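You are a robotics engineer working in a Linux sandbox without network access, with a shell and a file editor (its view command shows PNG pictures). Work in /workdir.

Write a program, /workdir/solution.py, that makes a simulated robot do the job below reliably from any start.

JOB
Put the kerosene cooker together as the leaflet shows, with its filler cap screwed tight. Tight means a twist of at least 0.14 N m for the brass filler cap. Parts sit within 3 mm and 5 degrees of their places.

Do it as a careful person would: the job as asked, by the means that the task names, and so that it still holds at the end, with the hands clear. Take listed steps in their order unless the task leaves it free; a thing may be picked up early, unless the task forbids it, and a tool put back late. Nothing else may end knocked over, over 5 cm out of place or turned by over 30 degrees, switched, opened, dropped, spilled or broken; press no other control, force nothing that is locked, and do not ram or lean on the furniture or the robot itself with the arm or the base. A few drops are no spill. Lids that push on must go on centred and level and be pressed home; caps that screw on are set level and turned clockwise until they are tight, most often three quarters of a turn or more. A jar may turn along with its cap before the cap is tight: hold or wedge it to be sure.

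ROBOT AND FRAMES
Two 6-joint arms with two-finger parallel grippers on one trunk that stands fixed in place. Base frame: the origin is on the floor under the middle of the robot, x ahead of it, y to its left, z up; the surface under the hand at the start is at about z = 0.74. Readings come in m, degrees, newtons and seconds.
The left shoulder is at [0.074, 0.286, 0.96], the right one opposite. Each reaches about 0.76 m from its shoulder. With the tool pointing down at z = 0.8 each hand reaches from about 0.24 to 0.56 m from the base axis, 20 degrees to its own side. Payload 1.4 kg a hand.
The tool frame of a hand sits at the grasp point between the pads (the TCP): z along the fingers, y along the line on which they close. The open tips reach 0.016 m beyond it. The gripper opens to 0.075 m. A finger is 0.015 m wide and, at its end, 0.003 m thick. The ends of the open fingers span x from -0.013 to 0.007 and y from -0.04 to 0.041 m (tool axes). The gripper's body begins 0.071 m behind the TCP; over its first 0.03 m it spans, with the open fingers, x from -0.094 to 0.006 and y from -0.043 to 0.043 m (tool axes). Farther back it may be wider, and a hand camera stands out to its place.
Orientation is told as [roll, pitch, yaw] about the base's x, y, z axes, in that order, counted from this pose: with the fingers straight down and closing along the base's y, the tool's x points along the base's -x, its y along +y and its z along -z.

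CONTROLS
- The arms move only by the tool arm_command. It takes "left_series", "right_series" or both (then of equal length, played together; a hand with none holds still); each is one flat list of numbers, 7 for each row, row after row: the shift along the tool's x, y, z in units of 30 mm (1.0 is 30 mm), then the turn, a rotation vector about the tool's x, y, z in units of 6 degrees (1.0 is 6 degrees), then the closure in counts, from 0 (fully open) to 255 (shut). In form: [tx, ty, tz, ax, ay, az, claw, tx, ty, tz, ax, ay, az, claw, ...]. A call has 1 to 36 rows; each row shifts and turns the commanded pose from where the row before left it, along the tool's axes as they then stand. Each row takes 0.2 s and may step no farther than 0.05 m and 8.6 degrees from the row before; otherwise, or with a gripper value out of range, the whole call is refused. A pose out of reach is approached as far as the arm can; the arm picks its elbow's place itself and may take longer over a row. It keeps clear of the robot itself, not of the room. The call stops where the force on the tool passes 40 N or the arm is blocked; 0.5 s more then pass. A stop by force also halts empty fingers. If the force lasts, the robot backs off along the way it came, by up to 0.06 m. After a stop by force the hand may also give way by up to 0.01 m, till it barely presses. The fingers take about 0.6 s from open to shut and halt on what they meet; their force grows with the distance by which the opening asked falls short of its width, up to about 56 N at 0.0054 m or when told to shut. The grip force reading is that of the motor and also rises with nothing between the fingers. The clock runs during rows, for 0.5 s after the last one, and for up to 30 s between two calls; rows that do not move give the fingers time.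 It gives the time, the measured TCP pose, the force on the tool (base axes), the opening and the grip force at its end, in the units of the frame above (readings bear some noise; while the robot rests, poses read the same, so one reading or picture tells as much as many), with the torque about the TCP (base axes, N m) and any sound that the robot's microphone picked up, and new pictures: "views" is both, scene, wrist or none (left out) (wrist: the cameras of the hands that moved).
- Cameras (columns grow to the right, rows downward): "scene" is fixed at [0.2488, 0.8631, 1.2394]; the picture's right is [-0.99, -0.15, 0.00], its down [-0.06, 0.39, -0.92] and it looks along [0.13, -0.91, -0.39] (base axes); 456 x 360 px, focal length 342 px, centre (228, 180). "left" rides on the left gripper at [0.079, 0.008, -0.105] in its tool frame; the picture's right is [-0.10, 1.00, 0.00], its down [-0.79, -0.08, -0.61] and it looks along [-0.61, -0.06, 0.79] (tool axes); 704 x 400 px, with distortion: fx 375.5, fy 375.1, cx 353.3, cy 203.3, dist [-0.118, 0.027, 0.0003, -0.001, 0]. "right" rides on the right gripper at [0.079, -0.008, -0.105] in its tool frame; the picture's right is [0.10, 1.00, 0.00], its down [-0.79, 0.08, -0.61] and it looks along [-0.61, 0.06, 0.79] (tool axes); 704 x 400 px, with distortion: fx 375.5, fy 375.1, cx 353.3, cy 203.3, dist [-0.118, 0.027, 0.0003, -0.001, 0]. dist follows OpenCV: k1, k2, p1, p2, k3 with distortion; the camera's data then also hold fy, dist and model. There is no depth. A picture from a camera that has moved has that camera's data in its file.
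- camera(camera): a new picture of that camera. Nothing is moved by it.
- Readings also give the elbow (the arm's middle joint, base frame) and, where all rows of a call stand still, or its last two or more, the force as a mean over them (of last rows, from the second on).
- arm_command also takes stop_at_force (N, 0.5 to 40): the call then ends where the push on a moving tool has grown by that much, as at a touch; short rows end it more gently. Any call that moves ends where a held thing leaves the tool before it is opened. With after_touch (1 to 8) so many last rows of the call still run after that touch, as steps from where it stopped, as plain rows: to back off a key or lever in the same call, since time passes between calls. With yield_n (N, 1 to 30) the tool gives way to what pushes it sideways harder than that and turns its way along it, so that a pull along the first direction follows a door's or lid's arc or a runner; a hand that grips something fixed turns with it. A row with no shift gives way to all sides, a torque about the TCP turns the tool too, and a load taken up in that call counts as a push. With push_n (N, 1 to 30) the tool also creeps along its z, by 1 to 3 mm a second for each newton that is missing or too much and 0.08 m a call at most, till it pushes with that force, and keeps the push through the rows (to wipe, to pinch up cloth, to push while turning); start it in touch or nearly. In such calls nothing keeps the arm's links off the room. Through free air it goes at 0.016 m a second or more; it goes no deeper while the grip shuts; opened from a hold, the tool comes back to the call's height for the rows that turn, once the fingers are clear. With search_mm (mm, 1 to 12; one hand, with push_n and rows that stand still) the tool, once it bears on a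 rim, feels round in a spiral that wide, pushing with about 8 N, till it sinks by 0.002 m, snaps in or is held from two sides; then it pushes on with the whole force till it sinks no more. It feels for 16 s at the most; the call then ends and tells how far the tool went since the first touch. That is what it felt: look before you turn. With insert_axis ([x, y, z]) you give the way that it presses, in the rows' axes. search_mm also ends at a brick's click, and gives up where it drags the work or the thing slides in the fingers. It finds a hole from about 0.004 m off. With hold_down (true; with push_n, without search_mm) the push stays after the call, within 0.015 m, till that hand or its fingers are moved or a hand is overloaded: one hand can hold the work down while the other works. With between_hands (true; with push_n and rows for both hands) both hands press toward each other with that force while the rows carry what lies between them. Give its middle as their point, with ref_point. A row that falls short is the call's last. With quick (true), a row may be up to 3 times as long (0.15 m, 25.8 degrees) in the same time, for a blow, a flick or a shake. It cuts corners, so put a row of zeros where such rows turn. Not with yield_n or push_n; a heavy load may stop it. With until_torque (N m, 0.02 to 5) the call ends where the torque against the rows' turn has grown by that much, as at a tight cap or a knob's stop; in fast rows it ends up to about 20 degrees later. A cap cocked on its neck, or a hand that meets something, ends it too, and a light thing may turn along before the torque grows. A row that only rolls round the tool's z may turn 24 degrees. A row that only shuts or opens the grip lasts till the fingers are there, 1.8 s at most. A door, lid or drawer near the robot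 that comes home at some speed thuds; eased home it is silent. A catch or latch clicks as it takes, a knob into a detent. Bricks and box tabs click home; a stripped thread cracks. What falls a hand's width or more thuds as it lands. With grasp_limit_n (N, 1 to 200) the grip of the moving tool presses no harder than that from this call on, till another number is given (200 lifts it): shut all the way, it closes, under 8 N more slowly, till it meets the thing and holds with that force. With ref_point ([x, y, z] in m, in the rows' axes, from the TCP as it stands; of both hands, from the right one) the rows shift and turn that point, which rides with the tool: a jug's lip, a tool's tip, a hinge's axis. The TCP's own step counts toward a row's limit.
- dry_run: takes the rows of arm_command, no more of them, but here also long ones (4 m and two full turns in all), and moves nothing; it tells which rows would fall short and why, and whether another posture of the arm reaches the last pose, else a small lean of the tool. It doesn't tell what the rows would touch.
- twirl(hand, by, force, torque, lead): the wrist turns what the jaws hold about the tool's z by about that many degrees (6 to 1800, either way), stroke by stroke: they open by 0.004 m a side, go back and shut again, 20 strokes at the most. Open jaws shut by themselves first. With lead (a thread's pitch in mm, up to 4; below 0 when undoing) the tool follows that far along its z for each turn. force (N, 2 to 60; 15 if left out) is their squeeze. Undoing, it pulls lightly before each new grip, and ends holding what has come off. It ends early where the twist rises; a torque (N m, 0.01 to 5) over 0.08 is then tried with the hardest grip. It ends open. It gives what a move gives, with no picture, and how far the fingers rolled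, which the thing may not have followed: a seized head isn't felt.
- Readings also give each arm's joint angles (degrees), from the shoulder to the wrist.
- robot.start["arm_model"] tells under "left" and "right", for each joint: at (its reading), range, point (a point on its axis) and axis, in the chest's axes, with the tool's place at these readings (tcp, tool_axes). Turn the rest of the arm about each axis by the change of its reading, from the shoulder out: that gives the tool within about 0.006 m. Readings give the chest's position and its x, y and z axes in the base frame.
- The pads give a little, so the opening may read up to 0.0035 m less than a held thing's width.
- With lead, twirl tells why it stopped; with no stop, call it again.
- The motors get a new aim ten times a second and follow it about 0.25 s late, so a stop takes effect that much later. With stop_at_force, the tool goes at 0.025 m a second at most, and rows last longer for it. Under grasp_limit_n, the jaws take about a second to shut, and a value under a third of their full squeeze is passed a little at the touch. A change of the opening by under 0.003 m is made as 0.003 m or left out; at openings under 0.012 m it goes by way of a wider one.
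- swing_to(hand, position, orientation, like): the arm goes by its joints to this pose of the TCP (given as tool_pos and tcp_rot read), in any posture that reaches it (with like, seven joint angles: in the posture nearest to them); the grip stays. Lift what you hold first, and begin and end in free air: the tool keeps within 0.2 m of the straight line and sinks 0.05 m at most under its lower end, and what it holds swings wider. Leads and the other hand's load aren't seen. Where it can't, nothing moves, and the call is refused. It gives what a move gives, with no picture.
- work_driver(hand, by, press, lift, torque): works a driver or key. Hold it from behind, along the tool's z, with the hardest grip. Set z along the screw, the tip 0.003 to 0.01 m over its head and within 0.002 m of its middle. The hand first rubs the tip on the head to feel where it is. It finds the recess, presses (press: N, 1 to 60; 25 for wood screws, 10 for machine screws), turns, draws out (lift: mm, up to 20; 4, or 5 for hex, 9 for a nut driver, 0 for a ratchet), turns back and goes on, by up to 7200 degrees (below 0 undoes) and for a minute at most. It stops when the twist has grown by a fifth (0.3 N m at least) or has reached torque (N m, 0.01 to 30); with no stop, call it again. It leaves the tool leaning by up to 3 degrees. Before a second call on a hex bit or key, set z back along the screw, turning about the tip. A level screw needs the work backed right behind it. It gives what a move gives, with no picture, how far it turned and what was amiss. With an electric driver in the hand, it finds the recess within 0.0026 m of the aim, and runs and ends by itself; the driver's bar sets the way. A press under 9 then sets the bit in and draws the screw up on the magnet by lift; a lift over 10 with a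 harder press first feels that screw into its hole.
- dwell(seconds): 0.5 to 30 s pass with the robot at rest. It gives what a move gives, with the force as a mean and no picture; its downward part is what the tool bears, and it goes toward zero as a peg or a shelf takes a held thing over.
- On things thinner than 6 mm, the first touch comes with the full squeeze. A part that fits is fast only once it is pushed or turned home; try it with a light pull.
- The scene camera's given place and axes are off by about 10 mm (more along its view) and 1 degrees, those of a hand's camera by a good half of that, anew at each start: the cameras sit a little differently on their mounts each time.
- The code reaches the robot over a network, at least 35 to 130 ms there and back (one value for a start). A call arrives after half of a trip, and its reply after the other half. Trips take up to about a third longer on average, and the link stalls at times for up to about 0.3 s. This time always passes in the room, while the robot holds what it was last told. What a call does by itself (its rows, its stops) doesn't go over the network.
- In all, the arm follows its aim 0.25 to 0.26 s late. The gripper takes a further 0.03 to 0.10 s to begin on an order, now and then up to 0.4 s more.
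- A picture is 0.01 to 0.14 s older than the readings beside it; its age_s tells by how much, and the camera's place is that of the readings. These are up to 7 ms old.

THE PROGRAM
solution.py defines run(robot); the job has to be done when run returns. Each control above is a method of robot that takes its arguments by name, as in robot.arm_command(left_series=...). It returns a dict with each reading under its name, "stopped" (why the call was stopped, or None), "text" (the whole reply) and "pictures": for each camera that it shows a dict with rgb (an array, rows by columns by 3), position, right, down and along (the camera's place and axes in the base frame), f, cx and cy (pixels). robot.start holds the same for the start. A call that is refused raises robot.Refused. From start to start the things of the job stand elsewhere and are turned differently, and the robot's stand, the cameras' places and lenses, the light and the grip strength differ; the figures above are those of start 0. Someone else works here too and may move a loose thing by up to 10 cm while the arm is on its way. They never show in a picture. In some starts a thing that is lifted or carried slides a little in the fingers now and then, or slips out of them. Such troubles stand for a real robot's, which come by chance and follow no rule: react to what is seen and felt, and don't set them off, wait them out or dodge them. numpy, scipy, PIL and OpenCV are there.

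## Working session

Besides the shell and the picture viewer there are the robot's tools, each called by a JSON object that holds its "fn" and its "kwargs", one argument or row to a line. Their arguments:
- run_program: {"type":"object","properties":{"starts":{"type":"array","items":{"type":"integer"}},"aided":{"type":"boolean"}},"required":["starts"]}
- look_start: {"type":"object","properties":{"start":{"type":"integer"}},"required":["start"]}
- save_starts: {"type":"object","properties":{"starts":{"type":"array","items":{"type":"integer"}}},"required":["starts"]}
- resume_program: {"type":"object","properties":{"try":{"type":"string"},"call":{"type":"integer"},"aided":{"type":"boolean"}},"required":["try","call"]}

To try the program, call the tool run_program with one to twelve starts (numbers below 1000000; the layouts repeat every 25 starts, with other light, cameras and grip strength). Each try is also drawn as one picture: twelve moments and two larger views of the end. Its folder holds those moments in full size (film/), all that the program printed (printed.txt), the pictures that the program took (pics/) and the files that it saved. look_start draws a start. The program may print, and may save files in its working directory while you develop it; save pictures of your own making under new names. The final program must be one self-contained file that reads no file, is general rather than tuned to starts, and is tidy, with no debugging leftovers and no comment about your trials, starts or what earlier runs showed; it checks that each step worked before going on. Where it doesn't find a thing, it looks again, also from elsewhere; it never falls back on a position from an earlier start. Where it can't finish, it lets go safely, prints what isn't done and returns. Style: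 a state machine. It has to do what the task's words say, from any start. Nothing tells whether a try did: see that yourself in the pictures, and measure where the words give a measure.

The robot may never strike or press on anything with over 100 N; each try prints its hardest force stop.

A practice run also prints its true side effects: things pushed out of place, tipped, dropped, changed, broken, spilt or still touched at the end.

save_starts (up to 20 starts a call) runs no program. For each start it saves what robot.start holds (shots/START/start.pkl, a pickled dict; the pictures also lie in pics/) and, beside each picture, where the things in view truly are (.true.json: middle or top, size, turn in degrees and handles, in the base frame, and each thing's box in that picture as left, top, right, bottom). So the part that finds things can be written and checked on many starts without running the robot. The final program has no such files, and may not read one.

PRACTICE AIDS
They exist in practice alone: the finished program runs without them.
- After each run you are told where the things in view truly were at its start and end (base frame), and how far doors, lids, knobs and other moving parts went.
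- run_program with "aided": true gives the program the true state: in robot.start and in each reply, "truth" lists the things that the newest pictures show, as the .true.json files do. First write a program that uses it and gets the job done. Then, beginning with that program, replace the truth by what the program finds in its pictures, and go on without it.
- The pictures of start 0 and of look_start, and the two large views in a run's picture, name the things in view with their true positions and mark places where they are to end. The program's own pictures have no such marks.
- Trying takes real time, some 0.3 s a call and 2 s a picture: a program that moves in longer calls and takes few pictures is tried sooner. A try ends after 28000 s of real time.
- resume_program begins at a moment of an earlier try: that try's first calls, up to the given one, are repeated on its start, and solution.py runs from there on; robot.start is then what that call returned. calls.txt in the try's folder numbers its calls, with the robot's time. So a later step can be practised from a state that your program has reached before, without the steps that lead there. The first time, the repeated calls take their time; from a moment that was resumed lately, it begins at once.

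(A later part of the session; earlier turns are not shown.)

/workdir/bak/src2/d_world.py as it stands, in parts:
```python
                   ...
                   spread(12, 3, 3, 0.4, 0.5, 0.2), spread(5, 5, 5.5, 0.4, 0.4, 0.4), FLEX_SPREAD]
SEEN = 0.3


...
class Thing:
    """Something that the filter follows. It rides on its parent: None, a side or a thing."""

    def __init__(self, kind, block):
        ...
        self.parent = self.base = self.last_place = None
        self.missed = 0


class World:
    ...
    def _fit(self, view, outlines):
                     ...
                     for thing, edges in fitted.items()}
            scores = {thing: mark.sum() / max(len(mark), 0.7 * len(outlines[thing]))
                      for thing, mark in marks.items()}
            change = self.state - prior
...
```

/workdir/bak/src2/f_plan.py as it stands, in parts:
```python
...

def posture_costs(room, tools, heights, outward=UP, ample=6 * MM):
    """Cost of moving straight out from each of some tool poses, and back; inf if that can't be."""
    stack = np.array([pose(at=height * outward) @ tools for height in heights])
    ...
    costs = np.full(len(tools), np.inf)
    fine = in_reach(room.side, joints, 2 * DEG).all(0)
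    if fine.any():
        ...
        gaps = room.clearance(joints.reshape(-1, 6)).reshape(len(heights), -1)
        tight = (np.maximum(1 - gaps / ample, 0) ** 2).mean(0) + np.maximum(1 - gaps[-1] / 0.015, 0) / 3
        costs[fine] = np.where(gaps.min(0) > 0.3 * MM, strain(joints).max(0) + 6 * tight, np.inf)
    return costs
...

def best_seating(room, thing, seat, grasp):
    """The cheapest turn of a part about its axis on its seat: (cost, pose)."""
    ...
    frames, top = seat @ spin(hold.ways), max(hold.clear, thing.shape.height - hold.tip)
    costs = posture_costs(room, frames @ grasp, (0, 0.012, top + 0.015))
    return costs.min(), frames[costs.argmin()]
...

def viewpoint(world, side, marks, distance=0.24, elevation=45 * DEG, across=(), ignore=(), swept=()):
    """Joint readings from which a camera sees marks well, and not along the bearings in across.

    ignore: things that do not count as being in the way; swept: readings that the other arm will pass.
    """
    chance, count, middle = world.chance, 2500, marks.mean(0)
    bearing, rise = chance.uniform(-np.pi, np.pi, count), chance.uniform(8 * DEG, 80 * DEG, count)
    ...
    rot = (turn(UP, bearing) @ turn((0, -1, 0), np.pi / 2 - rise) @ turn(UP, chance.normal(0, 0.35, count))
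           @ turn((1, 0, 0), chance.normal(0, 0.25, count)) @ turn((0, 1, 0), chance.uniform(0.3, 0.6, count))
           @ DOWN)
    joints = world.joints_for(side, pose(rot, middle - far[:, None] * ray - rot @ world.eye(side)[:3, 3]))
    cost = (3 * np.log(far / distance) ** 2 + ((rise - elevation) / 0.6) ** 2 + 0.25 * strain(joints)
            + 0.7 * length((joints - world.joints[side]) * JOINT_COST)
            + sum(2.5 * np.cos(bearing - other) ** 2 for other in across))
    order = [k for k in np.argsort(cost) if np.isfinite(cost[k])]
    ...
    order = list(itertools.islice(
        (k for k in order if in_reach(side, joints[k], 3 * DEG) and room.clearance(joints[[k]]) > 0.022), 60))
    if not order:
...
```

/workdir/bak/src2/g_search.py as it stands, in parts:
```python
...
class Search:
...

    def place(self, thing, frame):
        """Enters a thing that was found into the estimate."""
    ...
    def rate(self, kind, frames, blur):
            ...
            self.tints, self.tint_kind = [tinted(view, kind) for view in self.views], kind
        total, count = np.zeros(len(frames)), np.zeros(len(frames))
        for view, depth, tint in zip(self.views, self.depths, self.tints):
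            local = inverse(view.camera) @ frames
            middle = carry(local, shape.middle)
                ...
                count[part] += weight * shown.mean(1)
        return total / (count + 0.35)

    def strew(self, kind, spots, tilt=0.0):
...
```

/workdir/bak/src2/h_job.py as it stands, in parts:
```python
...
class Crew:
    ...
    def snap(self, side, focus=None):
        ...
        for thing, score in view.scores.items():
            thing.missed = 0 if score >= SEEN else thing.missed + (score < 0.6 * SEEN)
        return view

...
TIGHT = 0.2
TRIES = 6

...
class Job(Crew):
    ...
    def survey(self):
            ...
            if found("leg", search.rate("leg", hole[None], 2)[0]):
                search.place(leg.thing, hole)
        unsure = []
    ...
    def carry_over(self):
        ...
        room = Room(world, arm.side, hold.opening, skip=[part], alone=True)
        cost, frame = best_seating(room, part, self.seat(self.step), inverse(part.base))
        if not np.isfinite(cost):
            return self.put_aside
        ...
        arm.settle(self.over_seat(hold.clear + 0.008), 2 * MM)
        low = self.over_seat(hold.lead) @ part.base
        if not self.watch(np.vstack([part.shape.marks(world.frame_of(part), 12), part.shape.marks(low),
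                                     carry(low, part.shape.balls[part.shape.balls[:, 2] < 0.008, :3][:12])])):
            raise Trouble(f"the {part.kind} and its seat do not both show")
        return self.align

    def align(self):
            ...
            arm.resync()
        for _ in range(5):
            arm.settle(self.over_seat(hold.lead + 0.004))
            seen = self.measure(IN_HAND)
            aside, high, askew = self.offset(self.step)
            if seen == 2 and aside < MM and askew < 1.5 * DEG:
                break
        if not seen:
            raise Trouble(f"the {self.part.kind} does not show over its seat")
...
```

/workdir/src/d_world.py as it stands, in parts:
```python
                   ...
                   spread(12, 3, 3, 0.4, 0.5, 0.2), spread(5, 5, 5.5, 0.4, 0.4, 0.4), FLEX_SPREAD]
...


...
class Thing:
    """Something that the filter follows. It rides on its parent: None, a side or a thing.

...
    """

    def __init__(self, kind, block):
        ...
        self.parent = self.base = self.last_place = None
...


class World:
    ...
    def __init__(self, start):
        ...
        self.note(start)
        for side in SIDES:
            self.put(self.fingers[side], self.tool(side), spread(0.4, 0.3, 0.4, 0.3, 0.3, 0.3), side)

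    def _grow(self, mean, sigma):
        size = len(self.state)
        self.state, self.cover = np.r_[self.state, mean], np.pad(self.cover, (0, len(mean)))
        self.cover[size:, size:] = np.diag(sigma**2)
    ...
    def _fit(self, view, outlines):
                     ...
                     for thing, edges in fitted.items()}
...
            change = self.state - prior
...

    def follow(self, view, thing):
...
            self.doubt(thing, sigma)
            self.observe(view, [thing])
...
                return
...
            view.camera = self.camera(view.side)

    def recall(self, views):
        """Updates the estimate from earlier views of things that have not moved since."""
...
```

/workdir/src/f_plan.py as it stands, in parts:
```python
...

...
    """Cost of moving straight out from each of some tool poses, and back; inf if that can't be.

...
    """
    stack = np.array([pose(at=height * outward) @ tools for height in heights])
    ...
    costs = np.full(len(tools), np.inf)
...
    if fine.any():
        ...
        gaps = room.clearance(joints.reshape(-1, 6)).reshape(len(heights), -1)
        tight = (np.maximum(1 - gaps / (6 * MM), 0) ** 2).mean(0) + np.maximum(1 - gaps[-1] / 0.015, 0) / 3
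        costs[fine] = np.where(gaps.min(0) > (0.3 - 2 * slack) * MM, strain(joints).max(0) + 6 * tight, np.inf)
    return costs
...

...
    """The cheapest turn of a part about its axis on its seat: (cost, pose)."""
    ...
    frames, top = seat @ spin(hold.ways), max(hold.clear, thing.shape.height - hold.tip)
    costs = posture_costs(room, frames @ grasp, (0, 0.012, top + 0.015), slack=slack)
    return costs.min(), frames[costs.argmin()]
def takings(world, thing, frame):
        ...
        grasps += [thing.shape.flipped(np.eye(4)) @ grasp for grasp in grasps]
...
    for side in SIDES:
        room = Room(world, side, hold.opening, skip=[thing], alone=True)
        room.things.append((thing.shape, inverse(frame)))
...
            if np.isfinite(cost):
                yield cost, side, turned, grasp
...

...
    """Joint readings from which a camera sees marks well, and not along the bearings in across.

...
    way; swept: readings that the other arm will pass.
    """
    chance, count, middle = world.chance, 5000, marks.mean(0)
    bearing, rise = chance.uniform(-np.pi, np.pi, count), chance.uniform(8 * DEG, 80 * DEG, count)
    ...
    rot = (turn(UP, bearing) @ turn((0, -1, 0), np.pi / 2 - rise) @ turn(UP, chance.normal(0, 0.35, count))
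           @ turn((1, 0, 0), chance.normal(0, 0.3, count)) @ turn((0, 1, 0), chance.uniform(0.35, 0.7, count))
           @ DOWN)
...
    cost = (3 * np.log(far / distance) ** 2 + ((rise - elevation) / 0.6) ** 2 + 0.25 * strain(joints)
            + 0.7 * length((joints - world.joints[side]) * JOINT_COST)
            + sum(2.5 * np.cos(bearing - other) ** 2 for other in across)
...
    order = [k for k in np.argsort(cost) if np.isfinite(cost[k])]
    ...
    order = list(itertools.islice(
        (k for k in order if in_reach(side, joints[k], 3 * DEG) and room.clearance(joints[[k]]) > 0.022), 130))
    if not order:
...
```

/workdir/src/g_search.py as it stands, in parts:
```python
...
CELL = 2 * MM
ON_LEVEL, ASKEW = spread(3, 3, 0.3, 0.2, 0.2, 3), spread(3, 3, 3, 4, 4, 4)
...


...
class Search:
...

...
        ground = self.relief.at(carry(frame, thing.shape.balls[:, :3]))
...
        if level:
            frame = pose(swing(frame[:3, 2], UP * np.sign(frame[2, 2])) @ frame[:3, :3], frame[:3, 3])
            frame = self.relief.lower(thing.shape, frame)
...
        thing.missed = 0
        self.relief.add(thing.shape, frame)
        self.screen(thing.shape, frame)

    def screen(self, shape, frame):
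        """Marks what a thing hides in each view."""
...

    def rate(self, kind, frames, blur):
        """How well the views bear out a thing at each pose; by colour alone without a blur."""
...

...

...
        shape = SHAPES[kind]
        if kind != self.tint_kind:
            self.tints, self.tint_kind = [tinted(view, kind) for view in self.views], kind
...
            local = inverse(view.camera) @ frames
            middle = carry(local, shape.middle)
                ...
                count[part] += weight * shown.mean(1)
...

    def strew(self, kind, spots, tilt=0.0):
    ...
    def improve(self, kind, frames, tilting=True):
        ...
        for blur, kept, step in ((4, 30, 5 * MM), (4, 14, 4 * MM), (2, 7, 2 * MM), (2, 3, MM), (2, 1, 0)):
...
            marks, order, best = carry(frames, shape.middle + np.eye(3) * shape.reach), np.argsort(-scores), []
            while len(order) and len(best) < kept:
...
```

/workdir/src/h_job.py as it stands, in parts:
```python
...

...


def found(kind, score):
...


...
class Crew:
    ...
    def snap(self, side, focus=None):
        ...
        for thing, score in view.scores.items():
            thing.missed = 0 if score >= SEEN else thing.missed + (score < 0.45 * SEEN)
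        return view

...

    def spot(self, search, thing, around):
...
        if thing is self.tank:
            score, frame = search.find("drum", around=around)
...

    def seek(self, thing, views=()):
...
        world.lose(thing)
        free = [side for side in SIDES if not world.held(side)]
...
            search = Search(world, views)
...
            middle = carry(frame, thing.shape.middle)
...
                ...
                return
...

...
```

```bash
cd /workdir; cp -r src bak/src2; cat > /tmp/e.py <<'E'
import sys;sys.path.insert(0,'/workdir/tools')
from ed import *
# ---- scores
sub('src/d_world.py',('SEEN = 0.3\n','''SEEN, CLEAR = 0.3, 0.39
# Scores are scaled: many edges of the busy parts never show, and a plain rod is easily mistaken.
SCORE_GAIN = {"burner": 1.2, "support": 1.2, "leg": 0.92}
'''),
('''            scores = {thing: mark.sum() / max(len(mark), 0.7 * len(outlines[thing]))
                      for thing, mark in marks.items()}''','''            scores = {thing: SCORE_GAIN.get(thing.kind, 1) * mark.sum()
                      / max(len(mark), 0.7 * len(outlines[thing])) for thing, mark in marks.items()}'''),
('''        self.missed = 0
''','''        self.missed, self.homes = 0, []
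'''),
('''    """Something that the filter follows. It rides on its parent: None, a side or a thing."""''',
'''    """Something that the filter follows. It rides on its parent: None, a side or a thing.

    homes: the seats that it may be found in, each as a thing and a pose on that.
    """'''))
between('src/d_world.py','    def follow(','    def recall(','''    def follow(self, view, thing):
        """Tries farther afield for a thing that doesn't show; only a clear match counts there."""
        first = view.scores.get(thing, SEEN)
        for sigma in (spread(3, 3, 3, 3, 3, 3), spread(7, 7, 7, 8, 8, 8)) if first < SEEN else ():
            before, bases = (self.state.copy(), self.cover.copy()), [other.base for other in self.things]
            self.doubt(thing, sigma)
            self.observe(view, [thing])
            if view.scores[thing] >= CLEAR:
                return
            (self.state, self.cover), view.scores[thing] = before, first
            for other, base in zip(self.things, bases):
                other.base = base
            view.camera = self.camera(view.side)

''')
# ---- search
between('src/g_search.py','    def place(self, thing, frame):','    def screen(','''    def place(self, thing, frame, parent=None):
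        """Enters a thing that was found into the estimate; with a parent, it sits in a seat on that."""
        ground = self.relief.at(carry(frame, thing.shape.balls[:, :3]))
        level = parent is None and np.sin(tilt_of(frame)) < 0.04 and np.ptp(ground) < MM
        if level:
            frame = pose(swing(frame[:3, 2], UP * np.sign(frame[2, 2])) @ frame[:3, :3], frame[:3, 3])
            frame = self.relief.lower(thing.shape, frame)
        self.world.put(thing, frame, ON_LEVEL if level else IN_SEAT if parent else ASKEW, parent)
        thing.missed = 0
        self.relief.add(thing.shape, frame)
        self.screen(thing.shape, frame)

''')
sub('src/g_search.py',('spread(3, 3, 3, 4, 4, 4)\n','spread(3, 3, 3, 4, 4, 4)\nIN_SEAT = spread(1.2, 1.2, 1.2, 1, 1, 1)\n'),
('''    def rate(self, kind, frames, blur):
        """How well the views bear out a thing at each pose; by colour alone without a blur."""
''','''    def rate(self, kind, frames, blur):
        """How well the views bear out a thing at each pose; by colour alone without a blur."""
        total, count = self.evidence(kind, frames, blur)
        return total.sum(0) / (count.sum(0) + 0.35)

    def witnesses(self, kind, frame, least):
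        """How many views, each by itself, give a pose some score."""
        total, count = self.evidence(kind, frame[None], 2)
        return np.sum(total > least * (count + 0.1))

    def evidence(self, kind, frames, blur):
        """For each view and pose, how much of the thing is borne out and how much should show."""
'''),
('''        total, count = np.zeros(len(frames)), np.zeros(len(frames))
        for view, depth, tint in zip(self.views, self.depths, self.tints):
''','''        totals, counts = np.zeros((2, len(self.views), len(frames)))
        for view, depth, tint, total, count in zip(self.views, self.depths, self.tints, totals, counts):
'''),
('        return total / (count + 0.35)\n','        return totals, counts\n'),
('''            scores = self.rate(kind, frames, blur) - 0.02 * (abs(np.sin(2 * tilt_of(frames))) > 0.01)
''','''            perched = np.clip(carry(frames, shape.middle)[:, 2] - shape.reach - BOARD_TOP, 0, 0.1)
            scores = self.rate(kind, frames, blur) - 0.02 * (abs(np.sin(2 * tilt_of(frames))) > 0.01) - perched
'''))
# ---- plan
sub('src/f_plan.py',
('''def posture_costs(room, tools, heights, outward=UP, ample=6 * MM):
    """Cost of moving straight out from each of some tool poses, and back; inf if that can't be."""''',
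'''def posture_costs(room, tools, heights, outward=UP, slack=0):
    """Cost of moving straight out from each of some tool poses, and back; inf if that can't be.

    slack: from 0 to 1, how much of the safety margins may be used up.
    """'''),
('fine = in_reach(room.side, joints, 2 * DEG).all(0)','fine = in_reach(room.side, joints, 2 * DEG * (1 - slack)).all(0)'),
('gaps / ample, 0)','gaps / (6 * MM), 0)'),
('np.where(gaps.min(0) > 0.3 * MM, strain','np.where(gaps.min(0) > (0.3 - 2 * slack) * MM, strain'),
('def best_seating(room, thing, seat, grasp):','def best_seating(room, thing, seat, grasp, slack=0):'),
('(0, 0.012, top + 0.015))','(0, 0.012, top + 0.015), slack=slack)'),
('''    for side in SIDES:
        room = Room(world, side, hold.opening, skip=[thing], alone=True)
        room.things.append((thing.shape, inverse(frame)))
        for grasp in grasps:
            cost, turned = best_reach(room, thing, frame @ spin(hold.ways), grasp)
''','''    alike = [frame, thing.shape.flipped(frame)] if thing.kind == "leg" and not upright else [frame]
    for side in SIDES:
        room = Room(world, side, hold.opening, skip=[thing], alone=True)
        room.things.append((thing.shape, inverse(frame)))
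        for grasp, either in itertools.product(grasps, alike):
            cost, turned = best_reach(room, thing, either @ spin(hold.ways), grasp)
'''),
('''def viewpoint(world, side, marks, distance=0.24, elevation=45 * DEG, across=(), ignore=(), swept=()):
    """Joint readings from which a camera sees marks well, and not along the bearings in across.

    ignore: things that do not count as being in the way; swept: readings that the other arm will pass.
    """''','''def viewpoint(world, side, marks, distance, elevation=45 * DEG, across=(), spent=(), ignore=(), swept=()):
    """Joint readings from which a camera sees marks well, and not along the bearings in across.

    spent: places of the camera to keep away from; ignore: things that do not count as being in the
    way; swept: readings that the other arm will pass.
    """'''),
('chance.normal(0, 0.25, count)) @ turn((0, 1, 0), chance.uniform(0.3, 0.6, count))','chance.normal(0, 0.3, count)) @ turn((0, 1, 0), chance.uniform(0.35, 0.7, count))'),
('chance, count, middle = world.chance, 2500,','chance, count, middle = world.chance, 5000,'),
('''    joints = world.joints_for(side, pose(rot, middle - far[:, None] * ray - rot @ world.eye(side)[:3, 3]))
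''','''    eyes = middle - far[:, None] * ray
    joints = world.joints_for(side, pose(rot, eyes - rot @ world.eye(side)[:3, 3]))
'''),
('''            + sum(2.5 * np.cos(bearing - other) ** 2 for other in across))''',
'''            + sum(2.5 * np.cos(bearing - other) ** 2 for other in across)
            + sum(4 * np.exp(-(angle_between(-ray, eye - middle) / 0.45) ** 2) for eye in spent))'''),
('> 0.022), 60))','> 0.022), 130))'))
# ---- crew
sub('src/h_job.py',('(score < 0.6 * SEEN)\n','(score < 0.45 * SEEN)\n'),
('''def found(kind, score):
    return score > FOUND.get(kind, 0.22)
''','''def least_score(kind):
    return FOUND.get(kind, 0.22)


def found(kind, score):
    return score > least_score(kind)
'''))
between('src/h_job.py','    def spot(','            side = min(free','''    def spot(self, search, thing, around):
        """The likeliest place of a lost thing in the views of a search: score, pose and parent."""
        if not search.views:
            return 0, np.eye(4), None
        if thing is self.tank:
            score, frame = search.find("drum", around=around)
            return score, search.find_neck(frame)[1], None
        options = [(*search.find(thing.kind, HOLDS[thing.kind].tilts, around), None)]
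        for parent, seat in thing.homes:
            if parent.base is not None:
                frame = self.world.frame_of(parent) @ seat
                options.append((1.25 * search.rate(thing.kind, frame[None], 2)[0], frame, parent))
        return max(options, key=lambda option: option[0])

    def seek(self, thing, views=()):
        """Looks for a thing from one place after another, till a close look and another agree on it."""
        world, views, aimed = self.world, list(views), []
        world.lose(thing)
        free = [side for side in SIDES if not world.held(side)]
        kind = "drum" if thing is self.tank else thing.kind
        for looks in range(16):
            search = Search(world, views)
            score, frame, parent = self.spot(search, thing, thing.last_place if looks < 5 else None)
            middle = carry(frame, thing.shape.middle)
            earlier = [view for place, view in aimed if length(middle - place) < 0.025]
            if earlier and found(thing.kind, score) and search.witnesses(kind, frame, least_score(thing.kind)) > 1:
                search.place(thing, frame, parent)
                world.recall(views[-2:])
                return
            likely = found(thing.kind, 1.6 * score) and len(earlier) < 2
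            if likely:
                marks, last = thing.shape.marks(frame), earlier or views[-1:]
                wishes = {"distance": 0.17 + thing.shape.reach, "across": [bearing_of(last[0], middle)],
                          "spent": [last[0].camera[:3, 3]]}
            else:
                marks, wishes = search.unseen(thing.last_place), {"distance": 0.32, "elevation": 55 * DEG}
''')
sub('src/h_job.py',('''            views.append(self.look(side, marks, **wishes))
''','''            views.append(self.look(side, marks, **wishes))
            aimed += [(middle, views[-1])] if likely else []
'''),
('''        self.step, self.arm, self.trouble = self.steps[0], self.arms["left"], None
        self.grasp = self.way = self.aside = None
        self.misses = 0
''','''        for step in self.steps:
            step.thing.homes = [(self.tank, step.seat)]
        self.steps[0].thing.homes.append((self.tank, shift(z=-CAP_TRAVEL) @ self.steps[0].seat))
        for leg in self.legs:
            leg.thing.homes = ([(self.tank, other.seat) for other in self.legs]
                               + [(self.board, hole) for hole in RACK_HOLES])
        self.step, self.arm, self.trouble = self.steps[0], self.arms["left"], None
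        self.grasp = self.way = self.aside = self.strokes = None
        self.misses, self.spent, self.squeeze = 0, [], TIGHT_SQUEEZE
'''),
('TIGHT = 0.2\n','TIGHT = 0.2\nTURN_SQUEEZE, TIGHT_SQUEEZE = 28, 44\n'),
('search.place(leg.thing, hole)','search.place(leg.thing, hole, self.board)'),
('''        self.step = next((step for step in self.steps if not step.done), self.step)
        if self.step.done:
            return self.inspect
        if self.part.kind == "cap" and self.seated(self.step):
            return self.screw
        return self.approach
''','''        self.step = next((step for step in self.steps if not step.done), self.step)
        if self.step.done:
            return self.inspect
        for leg in self.legs if self.step in self.legs else ():
            if not leg.done and length(self.seat(leg)[:2, 3] - self.world.frame_of(self.part)[:2, 3]) < 0.01:
                leg.seat, self.step.seat = self.step.seat, leg.seat
        self.spent = []
        if self.part.parent is self.tank and self.seated(self.step):
            return self.take_cap if self.part.kind == "cap" else self.check
        return self.approach
'''),
('''        self.arm, self.grasp = self.arms[side], inverse(frame) @ turned @ grasp
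''','''        if turned[:3, 2] @ frame[:3, 2] < 0:
            frame = part.shape.flipped(frame)
            world.put(part, frame, IN_SEAT)
        self.arm, self.grasp = self.arms[side], inverse(frame) @ turned @ grasp
'''),
('''        cost, frame = best_seating(room, part, self.seat(self.step), inverse(part.base))
''','''        cost, frame = best_seating(room, part, self.seat(self.step), inverse(part.base), slack=1)
'''),
('''        low = self.over_seat(hold.lead) @ part.base
        if not self.watch(np.vstack([part.shape.marks(world.frame_of(part), 12), part.shape.marks(low),
                                     carry(low, part.shape.balls[part.shape.balls[:, 2] < 0.008, :3][:12])])):
            raise Trouble(f"the {part.kind} and its seat do not both show")
        return self.align
''','''        self.watch_seat()
        return self.align
'''),
('''        for _ in range(5):
            arm.settle(self.over_seat(hold.lead + 0.004))
            seen = self.measure(IN_HAND)
            aside, high, askew = self.offset(self.step)
            if seen == 2 and aside < MM and askew < 1.5 * DEG:
                break
''','''        for rounds in range(6):
            arm.settle(self.over_seat(hold.lead + 0.004))
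            seen = self.measure(IN_HAND)
            aside, high, askew = self.offset(self.step)
            if seen == 2 and aside < (1 + 0.15 * rounds) * MM and askew < 1.5 * DEG:
                break
            if rounds in (1, 3) and (seen < 2 or rounds == 3):
                self.watch_seat()
'''),
('''        arm.resync()
        self.measure(SLID)
        return self.align
''','''        arm.resync()
        self.measure(SLID)
        if self.misses > 1:
            self.watch_seat()
        return self.align
'''),
('''        if self.world.held(self.arm.side):
            self.aside = None
            return self.put_aside if self.step.troubles % 2 == 0 else self.carry_over
        return self.next_step
''','''        if self.world.held(self.arm.side):
            self.aside = None
            return self.put_aside if self.step.troubles == TRIES - 3 else self.carry_over
        if self.step.troubles > 1 and self.step.troubles % 2:
            self.world.lose(self.part)
        return self.next_step
'''),('TRIES = 6','TRIES = 8'))
between('src/h_job.py','    def watch(','    def let_go(','''    def watch(self, marks, swept=()):
        """Has the helper look at the part and the tank from a new place, across the other's line of sight."""
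        ray = self.world.camera(self.arm.side)[:3, 2]
        for wanted in (CLEAR, 0.5 * (CLEAR + SEEN), SEEN):
            view = self.look(self.helper, marks, self.part, distance=0.2, elevation=30 * DEG,
                             across=[np.arctan2(ray[1], ray[0])], spent=self.spent[-2:], ignore=[self.part],
                             swept=swept)
            self.spent.append(view.camera[:3, 3])
            if view.scores.get(self.part, 0) >= wanted and view.scores.get(self.tank, 0) >= SEEN:
                return True
        return False

    def watch_seat(self):
        """Has the helper look at the held part, and most of all at where its foot goes."""
        shape, low = self.part.shape, self.over_seat(self.step.hold.lead) @ self.part.base
        foot = shape.balls[shape.balls[:, 2] < 0.008, :3]
        foot = foot[np.linspace(0, len(foot) - 1, 10).astype(int)]
        if not self.watch(np.vstack([shape.marks(self.world.frame_of(self.part), 10), shape.marks(low, 16),
                                     carry(low, foot), carry(shift(z=-0.01) @ low, foot)])):
            raise Trouble(f"the {self.part.kind} and its seat do not both show")

''')
between('src/h_job.py','    def screw(','    def inspect(','''    def turning(self, start, end):
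        """The tool's poses round the cap, from one angle of a stroke to another."""
        grasp, first, _ = self.strokes
        angles = first - np.linspace(start, end, int(abs(end - start) / (7 * DEG)) + 2)
        return shift(z=self.offset(self.step)[1]) @ self.seat(self.step) @ spin(angles) @ grasp

    def stroke(self, squeeze, stops, limit):
        """Turns the cap from stop to stop, or till the twist passes a limit, and goes back open."""
        arm, twists = self.arm, []
        arm.grip(squeeze)
        if abs(arm.width - self.step.hold.thick) > 4 * MM:
            arm.set_width(self.step.hold.opening)
            raise Trouble("the fingers did not close on the cap as they should")
        try:
            for start, end in itertools.pairwise(stops):
                arm.sweep(self.turning(start, end), 2)
                twists.append(arm.reply[arm.side + "_moment"][2])
                if twists[-1] > limit:
                    break
            arm.sweep(self.turning(end, end))
        finally:
            arm.set_width(self.step.hold.opening)
        self.world.doubt(self.part, spread(0.2, 0.2, 0.7, 0.2, 0.2, 0))
        if max(twists) > TIGHT / 2:
            self.world.doubt(self.tank, spread(2, 2, 0, 0, 0, 3))
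        self.snap(self.helper, self.tank)
        arm.sweep(self.turning(end, 0))
        self.misses += 1
        if self.misses > 24:
            raise Trouble("the cap does not get tight")
        return twists

    def take_cap(self):
        """Brings the open fingers round the cap on the neck, with the helper watching."""
        world, cap = self.world, self.part
        side, *self.strokes = plan_strokes(world, cap, self.seat(self.step))
        self.arm, self.grasp = self.arms[side], inverse(world.frame_of(cap)) @ self.turning(0, 0)[0]
        self.reach_part()
        self.watch(cap.shape.marks(world.frame_of(cap)), self.arm.solve(self.turning(0, self.strokes[2])[::-3]))
        self.misses = 0
        return self.screw

    def screw(self):
        """Runs the cap down its thread, a stroke at a time, till the twist rises."""
        twists = self.stroke(TURN_SQUEEZE, np.linspace(0, self.strokes[2], 4), TIGHT / 2)
        return self.tighten if twists[-1] > TIGHT / 2 else self.screw

    def tighten(self):
        """Turns on in small steps with a harder grip, till the twist holds and the cap is seen to be down."""
        twist = np.median(self.stroke(self.squeeze, np.arange(9) * 3 * DEG, np.inf)[-5:])
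        if twist < TIGHT / 2:
            return self.screw
        if twist < TIGHT:
            self.squeeze += 6
            return self.tighten
        self.arm.back_off()
        self.measure(IN_SEAT)
        if self.offset(self.step)[1] > -CAP_TRAVEL / 3 or not self.seated(self.step):
            raise Trouble("the cap binds before it is down")
        self.step.done = True
        return self.next_step

''')
sub('tools/hook.py',("check screw inspect","check take_cap inspect"),
('''    if push: dprint(f'   sweep c{SPY.n} M{np.array(a.reply[a.side+"_moment"])*100} F{a.reply[a.side+"_contact_force"]} w{a.width*1e3:.1f} g{a.reply[a.side+"_grip_force"]} j6 {a.joints[5]/DEG:.0f} lag {(a.aim-a.joints)/DEG}')
Arm.sweep=sweep
''','''_stroke=Job.stroke
def stroke(c,sq,*a):
    r=_stroke(c,sq,*a);dprint(f'   stroke c{SPY.n} sq{sq}',r);return r
Job.stroke=stroke
'''))
E
python3 /tmp/e.py && ./build.sh tools/hook.py && cat tools/fake.py | head -70 && cd tools && OMP_NUM_THREADS=1 python3 fake.py 0 | tail -15
```

```text
"""kinematic stand-in for the robot, to catch plain bugs before a real try"""
import sys,pickle,json,time;sys.path.insert(0,'/workdir')
import numpy as np, solution as S
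from scipy.spatial.transform import Rotation
class Fake:
    class Refused(Exception): pass
    def __init__(s,st):
        s.start=pickle.load(open(f'/workdir/shots/{st}/start.pkl','rb'));T={}
        for c in['scene','left','right']:
            for t in json.load(open(f'/workdir/shots/{st}/pics/000_{c}.true.json'))['things']: T[t['name'],tuple(t['centre'])]=t
        import glob
        for d in glob.glob(f'/workdir/runs/01[45]_start{st}'):
            T={}
            for p in pickle.load(open(d+'/log.pkl','rb'))['pics']:
                for t in p['truth']: T[t['name'],tuple(np.round(t['centre'],2))]=t
        s.T0=list(T.values());s.T={k:S.read_pose(s.start,k) for k in S.SIDES};s.w={k:.075 for k in S.SIDES};s.t=0;s.job=None;s.sw=0
        s.M={k:S.inverse(s.T[k])@S.camera_pose(s.start['pictures'][k]) for k in S.SIDES}
    def reply(s):
        r=dict(s.start,clock=round(s.t,1),text='',stopped=None)
        for k in S.SIDES: r[k+'_tool_pos']=s.T[k][:3,3];r[k+'_tcp_rot']=Rotation.from_matrix(s.T[k][:3,:3]@S.DOWN).as_euler('xyz',degrees=True);r[k+'_width']=s.w[k];r[k+'_moment']=[0,0,.25*(s.sw>3)]
        return r
    def arm_command(s,**k):
        c=s.job
        if k.get('grasp_limit_n',200)<100:
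            s.sw+=1
            if s.sw==3: c.part.base=S.shift(z=-.004)@c.part.base
        for side in S.SIDES:
            for r in np.reshape(k.get(side+'_series',[]),(-1,7)):
                assert np.linalg.norm(r[:3])*.03<=.05 and np.linalg.norm(r[3:6])*6<=8.6
                s.T[side]=s.T[side]@S.nudge(np.r_[r[:3]*.03,r[3:6]*6*S.DEG]);s.w[side]=max(.075*(1-r[6]/255),c.step.hold.thick*(side==c.arm.side));s.t+=.2
        s.t+=.5;return s.reply()
    def camera(s,camera):
        C=s.T[camera]@s.M[camera];p=dict(s.start['pictures'][camera],position=C[:3,3],right=C[:3,0],down=C[:3,1],along=C[:3,2]);p['rgb']=p['rgb'][:]*0+100
        return dict(pictures={camera:p})
def seeded(c):
    w=c.world;left=list(w.things);srch=S.Search(w,[])
    for t in sorted(R.T0,key=lambda t:('board' not in t['name'],t['centre'][0])):
        k=S.kind_of(t['name'])
        if k:
            th=next(x for x in left if x.kind==k);left.remove(th);F=S.tframe(t)[1]
            if t['tilt']==180: F=th.shape.flipped(F)
            elif t['tilt']:
                R_=S.spin(S.ANY_WAY)@S.pose(S.turn((1,0,0),t['tilt']*S.DEG))@S.spin(t['yaw']*S.DEG)@S.pose(at=-th.shape.middle);C=S.pose(at=t['centre'])@R_;L=S.Relief(w).lower(th.shape,C);F=L[L[:,2,3].argmin()]
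            w.put(th,F,S.ON_LEVEL)
    for th in left: print('missing',th.kind);w.put(th,S.shift(.4,-.3,.752),S.ON_LEVEL)
    so=sorted((l.seat for l in c.legs),key=lambda s:-(w.frame_of(c.tank)@s)[0,3])
    for l,s in zip(c.legs,so): l.seat=s
    for side in S.SIDES: c.park(side)
    return c.next_step
def observe(w,view,things=None): view.camera=w.camera(view.side);view.scores={t:1 for t in w.known()}
_lose=S.World.lose
def lose(w,t):
    if t.base is not None: t.F=w.frame_of(t)
    _lose(w,t)
def seek(c,t,views=()):
    F=t.F;ax=S.UP if S.tilt_of(F)<.8 else S.unit(F[:3,2]*(1,1,0));c.world.put(t,S.Relief(c.world).lower(t.shape,S.pose(S.swing(F[:3,2],ax)@F[:3,:3],F[:3,3])),S.ON_LEVEL);print('  set at',F[:3,3]*1e3,S.tilt_of(F)/S.DEG)
def experiment(c): R.job=c;c.run()
_pick=S.Job.pick
def pick(c):
    out.append(f'{c.part.kind[:3]}:{c.arm.side[0]}{np.arctan2(np.hypot(*c.grasp[:2,2]),-c.grasp[2,2])/S.DEG:.0f}');return _pick(c)
if __name__=='__main__':
    S.World.observe=observe;S.Arm.effort=lambda *a:0;S.World.fit_fingers=lambda *a:1;S.Job.survey=seeded;S.Job.seek=seek;S.World.lose=lose;S.experiment=experiment;S.Job.pick=pick
    S.pickle=type('p',(),dict(dump=lambda *a:0))
    for st in sys.argv[1:]: t=time.time();R=Fake(int(st));out=[];S.NOTES.clear();S.PICS.clear();print('==',st);S.run(R);print(*out,'cpu %.0f'%(time.time()-t))
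== 0
The cooker is assembled, its cap tight.
c421 p132 t852 cpu24 []
cap:r0 bur:r10 inn:l28 out:l36 jac:l36 leg:r20 leg:r28 leg:r10 leg:r10 sup:r20 cpu 24
```

```bash
cd /workdir; df -h . | tail -1; du -sh runs; cat > tools/tr.sh <<'E'
#!/bin/bash
# tr.sh run [before] : context of each trouble
f=/workdir/runs/$1/dev.txt
grep -B${2:-6} -A${3:-0} "TROUBLE\|Traceback" $f | sed 's/ cpu[0-9]*//; s/ q\[.*\]//; s/ est tilt/ et/; s/  */ /g' | cut -c1-${4:-170}
E
cat > tools/seg.sh <<'E'
#!/bin/bash
# seg.sh run from_call to_call
awk -v a=$2 -v b=$3 '{if (match($0,/ c[0-9]+ /)) n=substr($0,RSTART+2,RLENGTH-3)+0} n>=a && n<=b' /workdir/runs/$1/dev.txt | sed 's/ cpu[0-9]*//; s/ est tilt/ et/; s/  */ /g' | cut -c1-${4:-170}
E
chmod +x tools/*.sh
```

```text
/dev/vda        252G  4.4G   77G   6% /
1.8G	runs
```

{"fn": "run_program", "kwargs": {
  "starts": [0,1,2,3,4,7,11,18],
  "aided": true
}}

```text
start 0: the program ran to its end; ended at 1397 s after 534 calls; force stops 0; side effects: none; picture: runs/018_start0/film.png
truly, at the start (base frame, m): teal kerosene tank middle [0.44, -0.08, 0.787], turned -90.0 degrees; wick burner middle [0.297, 0.127, 0.791], turned -22.0 degrees; capped inner sleeve middle [0.286, 0.32, 0.791], turned -20.0 degrees; pierced outer sleeve middle [0.515, 0.26, 0.789], turned 37.0 degrees; red heat jacket middle [0.531, 0.119, 0.797], turned -168.0 degrees; cooker leg middle [0.295, -0.425, 0.827], turned -90.0 degrees; cooker leg middle [0.365, -0.425, 0.827], turned -90.0 degrees; cooker leg middle [0.435, -0.425, 0.827], turned -90.0 degrees; cooker leg middle [0.505, -0.425, 0.827], turned -90.0 degrees; black pan support middle [0.55, -0.297, 0.765], turned -62.0 degrees; brass filler cap middle [0.356, -0.239, 0.762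], turned 10.0 degrees; cream work board middle [0.4, -0.08, 0.754], turned -90.0 degrees
truly, at the end (base frame, m): teal kerosene tank middle [0.44, -0.08, 0.787], turned -90.0 degrees; wick burner middle [0.439, -0.08, 0.846], turned -56.0 degrees; capped inner sleeve middle [0.439, -0.08, 0.89], turned -122.0 degrees; pierced outer sleeve middle [0.439, -0.079, 0.888], turned 2.0 degrees; red heat jacket middle [0.439, -0.08, 0.896], turned -159.0 degrees; cooker leg middle [0.495, -0.025, 0.882], turned -34.0 degrees; cooker leg middle [0.496, -0.135, 0.882], turned -44.0 degrees; cooker leg middle [0.262, -0.272, 0.758], turned -108.0 degrees; cooker leg middle [0.505, -0.425, 0.827], turned -90.0 degrees; black pan support middle [0.55, -0.297, 0.765], turned -62.0 degrees; brass filler cap middle [0.364, -0.08, 0.822], turned 25.0 degrees; cream work board middle [0.4, -0.08, 0.754], turned -90.0 degrees
Not done: leg, leg, support; no grasp takes the leg to its place.
c534 p145 t1396 cpu207 ['c504:no grasp takes the leg to its place', 'c504:no grasp takes the leg to its place', 'c504:no grasp takes the leg to its place', 'c512:no grasp takes the leg to its place', 'c512:no grasp takes the leg to its place', 'c525:no grasp takes the leg to its place', 'c525:no grasp takes the leg to its place', 'c532:no grasp takes the leg to its place']

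start 1: the program ran to its end; ended at 1362 s after 593 calls; force stops 0; side effects: none; picture: runs/018_start1/film.png
truly, at the start (base frame, m): teal kerosene tank middle [0.519, -0.013, 0.787], turned -91.0 degrees; wick burner middle [0.392, 0.23, 0.791], turned 109.0 degrees; capped inner sleeve middle [0.339, 0.355, 0.791], turned 19.0 degrees; pierced outer sleeve middle [0.538, 0.363, 0.789], turned -173.0 degrees; red heat jacket middle [0.533, 0.209, 0.797], turned -90.0 degrees; cooker leg middle [0.339, -0.32, 0.827], turned -90.0 degrees; cooker leg middle [0.409, -0.32, 0.827], turned -90.0 degrees; cooker leg middle [0.479, -0.321, 0.827], turned -90.0 degrees; cooker leg middle [0.549, -0.321, 0.827], turned -90.0 degrees; black pan support middle [0.571, -0.22, 0.765], turned 87.0 degrees; brass filler cap middle [0.498, -0.443, 0.75], turned -146.0 degrees; cream work board middle [0.446, 0.024, 0.754], turned -90.0 degrees
truly, at the end (base frame, m): teal kerosene tank middle [0.519, -0.013, 0.787], turned -91.0 degrees; wick burner middle [0.392, 0.23, 0.791], turned 109.0 degrees; capped inner sleeve middle [0.339, 0.355, 0.791], turned 19.0 degrees; pierced outer sleeve middle [0.538, 0.363, 0.789], turned -173.0 degrees; red heat jacket middle [0.533, 0.209, 0.797], turned -90.0 degrees; cooker leg middle [0.339, -0.32, 0.827], turned -90.0 degrees; cooker leg middle [0.409, -0.32, 0.827], turned -90.0 degrees; cooker leg middle [0.479, -0.321, 0.827], turned -90.0 degrees; cooker leg middle [0.549, -0.321, 0.827], turned -90.0 degrees; black pan support middle [0.571, -0.22, 0.765], turned 87.0 degrees; brass filler cap middle [0.345, -0.143, 0.762], turned -106.0 degrees
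Not done: cap, burner, inner sleeve, outer sleeve, jacket, leg, leg, leg, leg, support; the cap and its seat do not both show.
c593 p209 t1362 cpu327 ['c75:the cap and its seat do not both show', 'c202:the cap does not go home', 'c340:the cap and its seat do not both show', 'c439:the cap does not go home', 'c456:the cap and its seat do not both show', 'c471:no grasp takes the cap to its place', 'c471:no grasp takes the cap to its place', 'c579:the cap and its seat do not both show']

start 2: the program ran to its end; ended at 1456 s after 557 calls; force stops 0; side effects: none; picture: runs/018_start2/film.png
truly, at the start (base frame, m): teal kerosene tank middle [0.442, 0.043, 0.787], turned -90.0 degrees; wick burner middle [0.259, 0.065, 0.791], turned -96.0 degrees; capped inner sleeve middle [0.436, 0.449, 0.791], turned -60.0 degrees; pierced outer sleeve middle [0.489, 0.358, 0.789], turned -90.0 degrees; red heat jacket middle [0.488, 0.228, 0.797], turned -90.0 degrees; cooker leg middle [0.296, -0.301, 0.827], turned -90.0 degrees; cooker leg middle [0.366, -0.301, 0.827], turned -90.0 degrees; cooker leg middle [0.436, -0.302, 0.827], turned -90.0 degrees; cooker leg middle [0.506, -0.302, 0.827], turned -90.0 degrees; black pan support middle [0.539, -0.176, 0.765], turned 125.0 degrees; brass filler cap middle [0.527, -0.369, 0.762], turned -47.0 degrees
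truly, at the end (base frame, m): teal kerosene tank middle [0.442, 0.044, 0.787], turned -91.0 degrees; wick burner middle [0.442, 0.044, 0.846], turned -58.0 degrees; pierced outer sleeve middle [0.442, 0.045, 0.888], turned -125.0 degrees; red heat jacket middle [0.442, 0.044, 0.896], turned -122.0 degrees; cooker leg middle [0.296, -0.301, 0.827], turned -90.0 degrees; cooker leg middle [0.366, -0.301, 0.827], turned -90.0 degrees; cooker leg middle [0.436, -0.302, 0.827], turned -90.0 degrees; cooker leg middle [0.506, -0.302, 0.827], turned -90.0 degrees; black pan support middle [0.539, -0.176, 0.765], turned 125.0 degrees; brass filler cap middle [0.366, 0.044, 0.822], turned 77.0 degrees
Not done: leg, leg, leg, leg, support; the leg is not where it was.
c557 p159 t1456 cpu250 ['c70:the left arm is held up', 'c103:the left arm is held up', 'c474:the leg is not where it was', 'c486:the leg is not where it was', 'c497:the leg is not where it was', 'c508:the leg is not where it was', 'c520:the leg is not where it was', 'c532:the leg is not where it was', 'c544:the leg is not where it was', 'c556:the leg is not where it was']

start 3: the program ran to its end; ended at 2007 s after 793 calls; force stops 0; side effects: none; picture: runs/018_start3/film.png
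truly, at the start (base frame, m): teal kerosene tank middle [0.384, -0.12, 0.787], turned 7.0 degrees; wick burner middle [0.392, 0.377, 0.791], turned -64.0 degrees; capped inner sleeve middle [0.507, 0.373, 0.791], turned 98.0 degrees; pierced outer sleeve middle [0.594, 0.397, 0.789], turned -83.0 degrees; red heat jacket middle [0.557, 0.262, 0.797], turned 168.0 degrees; cooker leg middle [0.345, -0.275, 0.827], turned -90.0 degrees; cooker leg middle [0.415, -0.275, 0.827], turned -90.0 degrees; cooker leg middle [0.485, -0.275, 0.827], turned -90.0 degrees; cooker leg middle [0.555, -0.275, 0.827], turned -90.0 degrees; black pan support middle [0.612, -0.174, 0.765], turned 91.0 degrees; brass filler cap middle [0.32, 0.099, 0.762], turned 66.0 degrees; cream work board middle [0.45, 0.07, 0.754], turned -90.0 degrees
truly, at the end (base frame, m): teal kerosene tank middle [0.383, -0.12, 0.787], turned 7.0 degrees; wick burner middle [0.383, -0.119, 0.846], turned -138.0 degrees; pierced outer sleeve middle [0.382, -0.118, 0.888], turned -139.0 degrees; red heat jacket middle [0.382, -0.119, 0.896], turned 111.0 degrees; cooker leg middle [0.444, -0.167, 0.882], turned -72.0 degrees; cooker leg middle [0.432, -0.058, 0.882], turned -50.0 degrees; cooker leg middle [0.334, -0.18, 0.882], turned -50.0 degrees; cooker leg middle [0.322, -0.07, 0.882], turned -50.0 degrees; black pan support middle [0.383, -0.118, 0.954], turned 96.0 degrees; brass filler cap middle [0.392, -0.195, 0.822], turned 25.0 degrees
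The cooker is assembled, its cap tight.
c793 p210 t2007 cpu290 ['STOP231', 'STOP293', 'c293:the burner slipped out of the fingers', 'c752:the support and its seat do not both show']

start 4: the program ran to its end; ended at 1820 s after 722 calls; force stops 0; side effects: none; picture: runs/018_start4/film.png
truly, at the start (base frame, m): teal kerosene tank middle [0.443, 0.087, 0.787], turned -91.0 degrees; wick burner middle [0.389, 0.275, 0.791], turned -111.0 degrees; capped inner sleeve middle [0.288, 0.475, 0.791], turned -108.0 degrees; pierced outer sleeve middle [0.479, 0.421, 0.789], turned -168.0 degrees; red heat jacket middle [0.528, 0.291, 0.797], turned -88.0 degrees; cooker leg middle [0.291, -0.255, 0.827], turned -91.0 degrees; cooker leg middle [0.361, -0.256, 0.827], turned -91.0 degrees; cooker leg middle [0.431, -0.258, 0.827], turned -91.0 degrees; cooker leg middle [0.501, -0.259, 0.827], turned -91.0 degrees; black pan support middle [0.495, -0.11, 0.765], turned 86.0 degrees; brass filler cap middle [0.24, -0.306, 0.762], turned 67.0 degrees; cream work board middle [0.403, 0.088, 0.754], turned -91.0 degrees
truly, at the end (base frame, m): teal kerosene tank middle [0.443, 0.088, 0.787], turned -92.0 degrees; wick burner middle [0.443, 0.087, 0.846], turned -145.0 degrees; capped inner sleeve middle [0.443, 0.087, 0.89], turned 177.0 degrees; pierced outer sleeve middle [0.443, 0.088, 0.888], turned 161.0 degrees; red heat jacket middle [0.444, 0.087, 0.896], turned -128.0 degrees; cooker leg middle [0.499, 0.141, 0.882], turned -58.0 degrees; cooker leg middle [0.496, 0.031, 0.882], turned -58.0 degrees; cooker leg middle [0.39, 0.144, 0.882], turned -35.0 degrees; cooker leg middle [0.386, 0.034, 0.882], turned -53.0 degrees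; black pan support middle [0.443, 0.087, 0.954], turned 88.0 degrees; brass filler cap middle [0.367, 0.09, 0.822], turned -155.0 degrees
The cooker is assembled, its cap tight.
c722 p209 t1820 cpu258 ['c508:the leg and its seat do not both show', 'c525:the leg and its seat do not both show', 'c683:the support and its seat do not both show']

start 7: the program ran to its end; ended at 1812 s after 705 calls; force stops 0; side effects: none; picture: runs/018_start7/film.png
truly, at the start (base frame, m): teal kerosene tank middle [0.49, 0.117, 0.787], turned -90.0 degrees; wick burner middle [0.322, 0.318, 0.791], turned 82.0 degrees; capped inner sleeve middle [0.286, 0.427, 0.791], turned -16.0 degrees; pierced outer sleeve middle [0.571, 0.434, 0.789], turned -172.0 degrees; red heat jacket middle [0.568, 0.303, 0.797], turned 114.0 degrees; cooker leg middle [0.348, -0.229, 0.827], turned -90.0 degrees; cooker leg middle [0.418, -0.228, 0.827], turned -90.0 degrees; cooker leg middle [0.488, -0.228, 0.827], turned -90.0 degrees; cooker leg middle [0.558, -0.227, 0.827], turned -90.0 degrees; black pan support middle [0.625, -0.079, 0.765], turned 12.0 degrees; brass filler cap middle [0.401, -0.183, 0.762], turned 123.0 degrees; cream work board middle [0.45, 0.117, 0.754], turned -90.0 degrees
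truly, at the end (base frame, m): teal kerosene tank middle [0.489, 0.118, 0.787], turned -90.0 degrees; wick burner middle [0.489, 0.118, 0.846], turned 45.0 degrees; capped inner sleeve middle [0.489, 0.117, 0.89], turned -89.0 degrees; pierced outer sleeve middle [0.489, 0.118, 0.888], turned 155.0 degrees; red heat jacket middle [0.488, 0.118, 0.896], turned 82.0 degrees; cooker leg middle [0.545, 0.062, 0.882], turned -46.0 degrees; cooker leg middle [0.545, 0.172, 0.882], turned -47.0 degrees; cooker leg middle [0.435, 0.062, 0.882], turned -45.0 degrees; cooker leg middle [0.435, 0.173, 0.882], turned -47.0 degrees; black pan support middle [0.491, 0.117, 0.954], turned 0.0 degrees; brass filler cap middle [0.413, 0.118, 0.822], turned 152.0 degrees
The cooker is assembled, its cap tight.
c705 p203 t1812 cpu249 ['c492:the leg is not where it was']

start 11: the program ran to its end; ended at 1708 s after 667 calls; force stops 0; side effects: none; picture: runs/018_start11/film.png
truly, at the start (base frame, m): teal kerosene tank middle [0.442, -0.088, 0.787], turned -91.0 degrees; wick burner middle [0.261, 0.016, 0.791], turned 42.0 degrees; capped inner sleeve middle [0.331, 0.278, 0.791], turned 92.0 degrees; pierced outer sleeve middle [0.534, 0.255, 0.789], turned 135.0 degrees; red heat jacket middle [0.476, 0.109, 0.797], turned -69.0 degrees; cooker leg middle [0.294, -0.431, 0.827], turned -91.0 degrees; cooker leg middle [0.364, -0.432, 0.827], turned -91.0 degrees; cooker leg middle [0.434, -0.433, 0.827], turned -91.0 degrees; cooker leg middle [0.504, -0.433, 0.827], turned -91.0 degrees; black pan support middle [0.528, -0.324, 0.765], turned 92.0 degrees; brass filler cap middle [0.231, -0.503, 0.762], turned -2.0 degrees; cream work board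 middle [0.402, -0.087, 0.754], turned -91.0 degrees
truly, at the end (base frame, m): teal kerosene tank middle [0.441, -0.087, 0.787], turned -91.0 degrees; wick burner middle [0.441, -0.087, 0.846], turned 9.0 degrees; pierced outer sleeve middle [0.44, -0.086, 0.888], turned 102.0 degrees; red heat jacket middle [0.44, -0.088, 0.896], turned -65.0 degrees; cooker leg middle [0.498, -0.034, 0.882], turned -35.0 degrees; cooker leg middle [0.496, -0.144, 0.882], turned -58.0 degrees; cooker leg middle [0.388, -0.031, 0.882], turned -35.0 degrees; cooker leg middle [0.386, -0.141, 0.882], turned -46.0 degrees; black pan support middle [0.443, -0.088, 0.954], turned 89.0 degrees; brass filler cap middle [0.365, -0.085, 0.822], turned 105.0 degrees
The cooker is assembled, its cap tight.
c667 p191 t1708 cpu268 ['c483:the leg and its seat do not both show']

start 18: the program ran to its end; ended at 1909 s after 745 calls; force stops 0; side effects: none; picture: runs/018_start18/film.png
truly, at the start (base frame, m): teal kerosene tank middle [0.497, 0.073, 0.787], turned -90.0 degrees; wick burner middle [0.31, 0.085, 0.791], turned 86.0 degrees; capped inner sleeve middle [0.432, 0.363, 0.791], turned 169.0 degrees; pierced outer sleeve middle [0.574, 0.416, 0.789], turned -17.0 degrees; red heat jacket middle [0.54, 0.258, 0.797], turned -90.0 degrees; cooker leg middle [0.355, -0.274, 0.827], turned -90.0 degrees; cooker leg middle [0.425, -0.273, 0.827], turned -90.0 degrees; cooker leg middle [0.495, -0.272, 0.827], turned -90.0 degrees; cooker leg middle [0.565, -0.272, 0.827], turned -90.0 degrees; black pan support middle [0.6, -0.138, 0.765], turned 118.0 degrees; brass filler cap middle [0.275, -0.115, 0.755], turned 25.0 degrees; cream work board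 middle [0.457, 0.072, 0.754], turned -90.0 degrees
truly, at the end (base frame, m): teal kerosene tank middle [0.496, 0.073, 0.787], turned -91.0 degrees; wick burner middle [0.495, 0.074, 0.846], turned 98.0 degrees; red heat jacket middle [0.496, 0.074, 0.896], turned -100.0 degrees; cooker leg middle [0.425, -0.273, 0.827], turned -90.0 degrees; cooker leg middle [0.495, -0.272, 0.827], turned -90.0 degrees; cooker leg middle [0.565, -0.272, 0.827], turned -90.0 degrees; black pan support middle [0.6, -0.138, 0.765], turned 118.0 degrees; brass filler cap middle [0.42, 0.074, 0.822], turned 143.0 degrees
Not done: leg, leg, leg, support; the leg is not where it was.
c745 p227 t1909 cpu330 ['c52:the cap is not where it was', 'c70:the cap is not where it was', 'c566:the leg is not where it was', 'c575:the leg is not where it was', 'c585:the leg is not where it was', 'c594:the leg is not where it was', 'c603:the leg is not where it was', 'c612:the leg is not where it was', 'c664:the leg is not where it was', 'c675:the leg is not where it was', 'c686:the leg is not where it was', 'c697:the leg is not where it was', 'c708:the leg is not where it was', 'c722:the leg is not where it was', 'c733:the leg is not where it was', 'c744:the leg is not where it was']
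```

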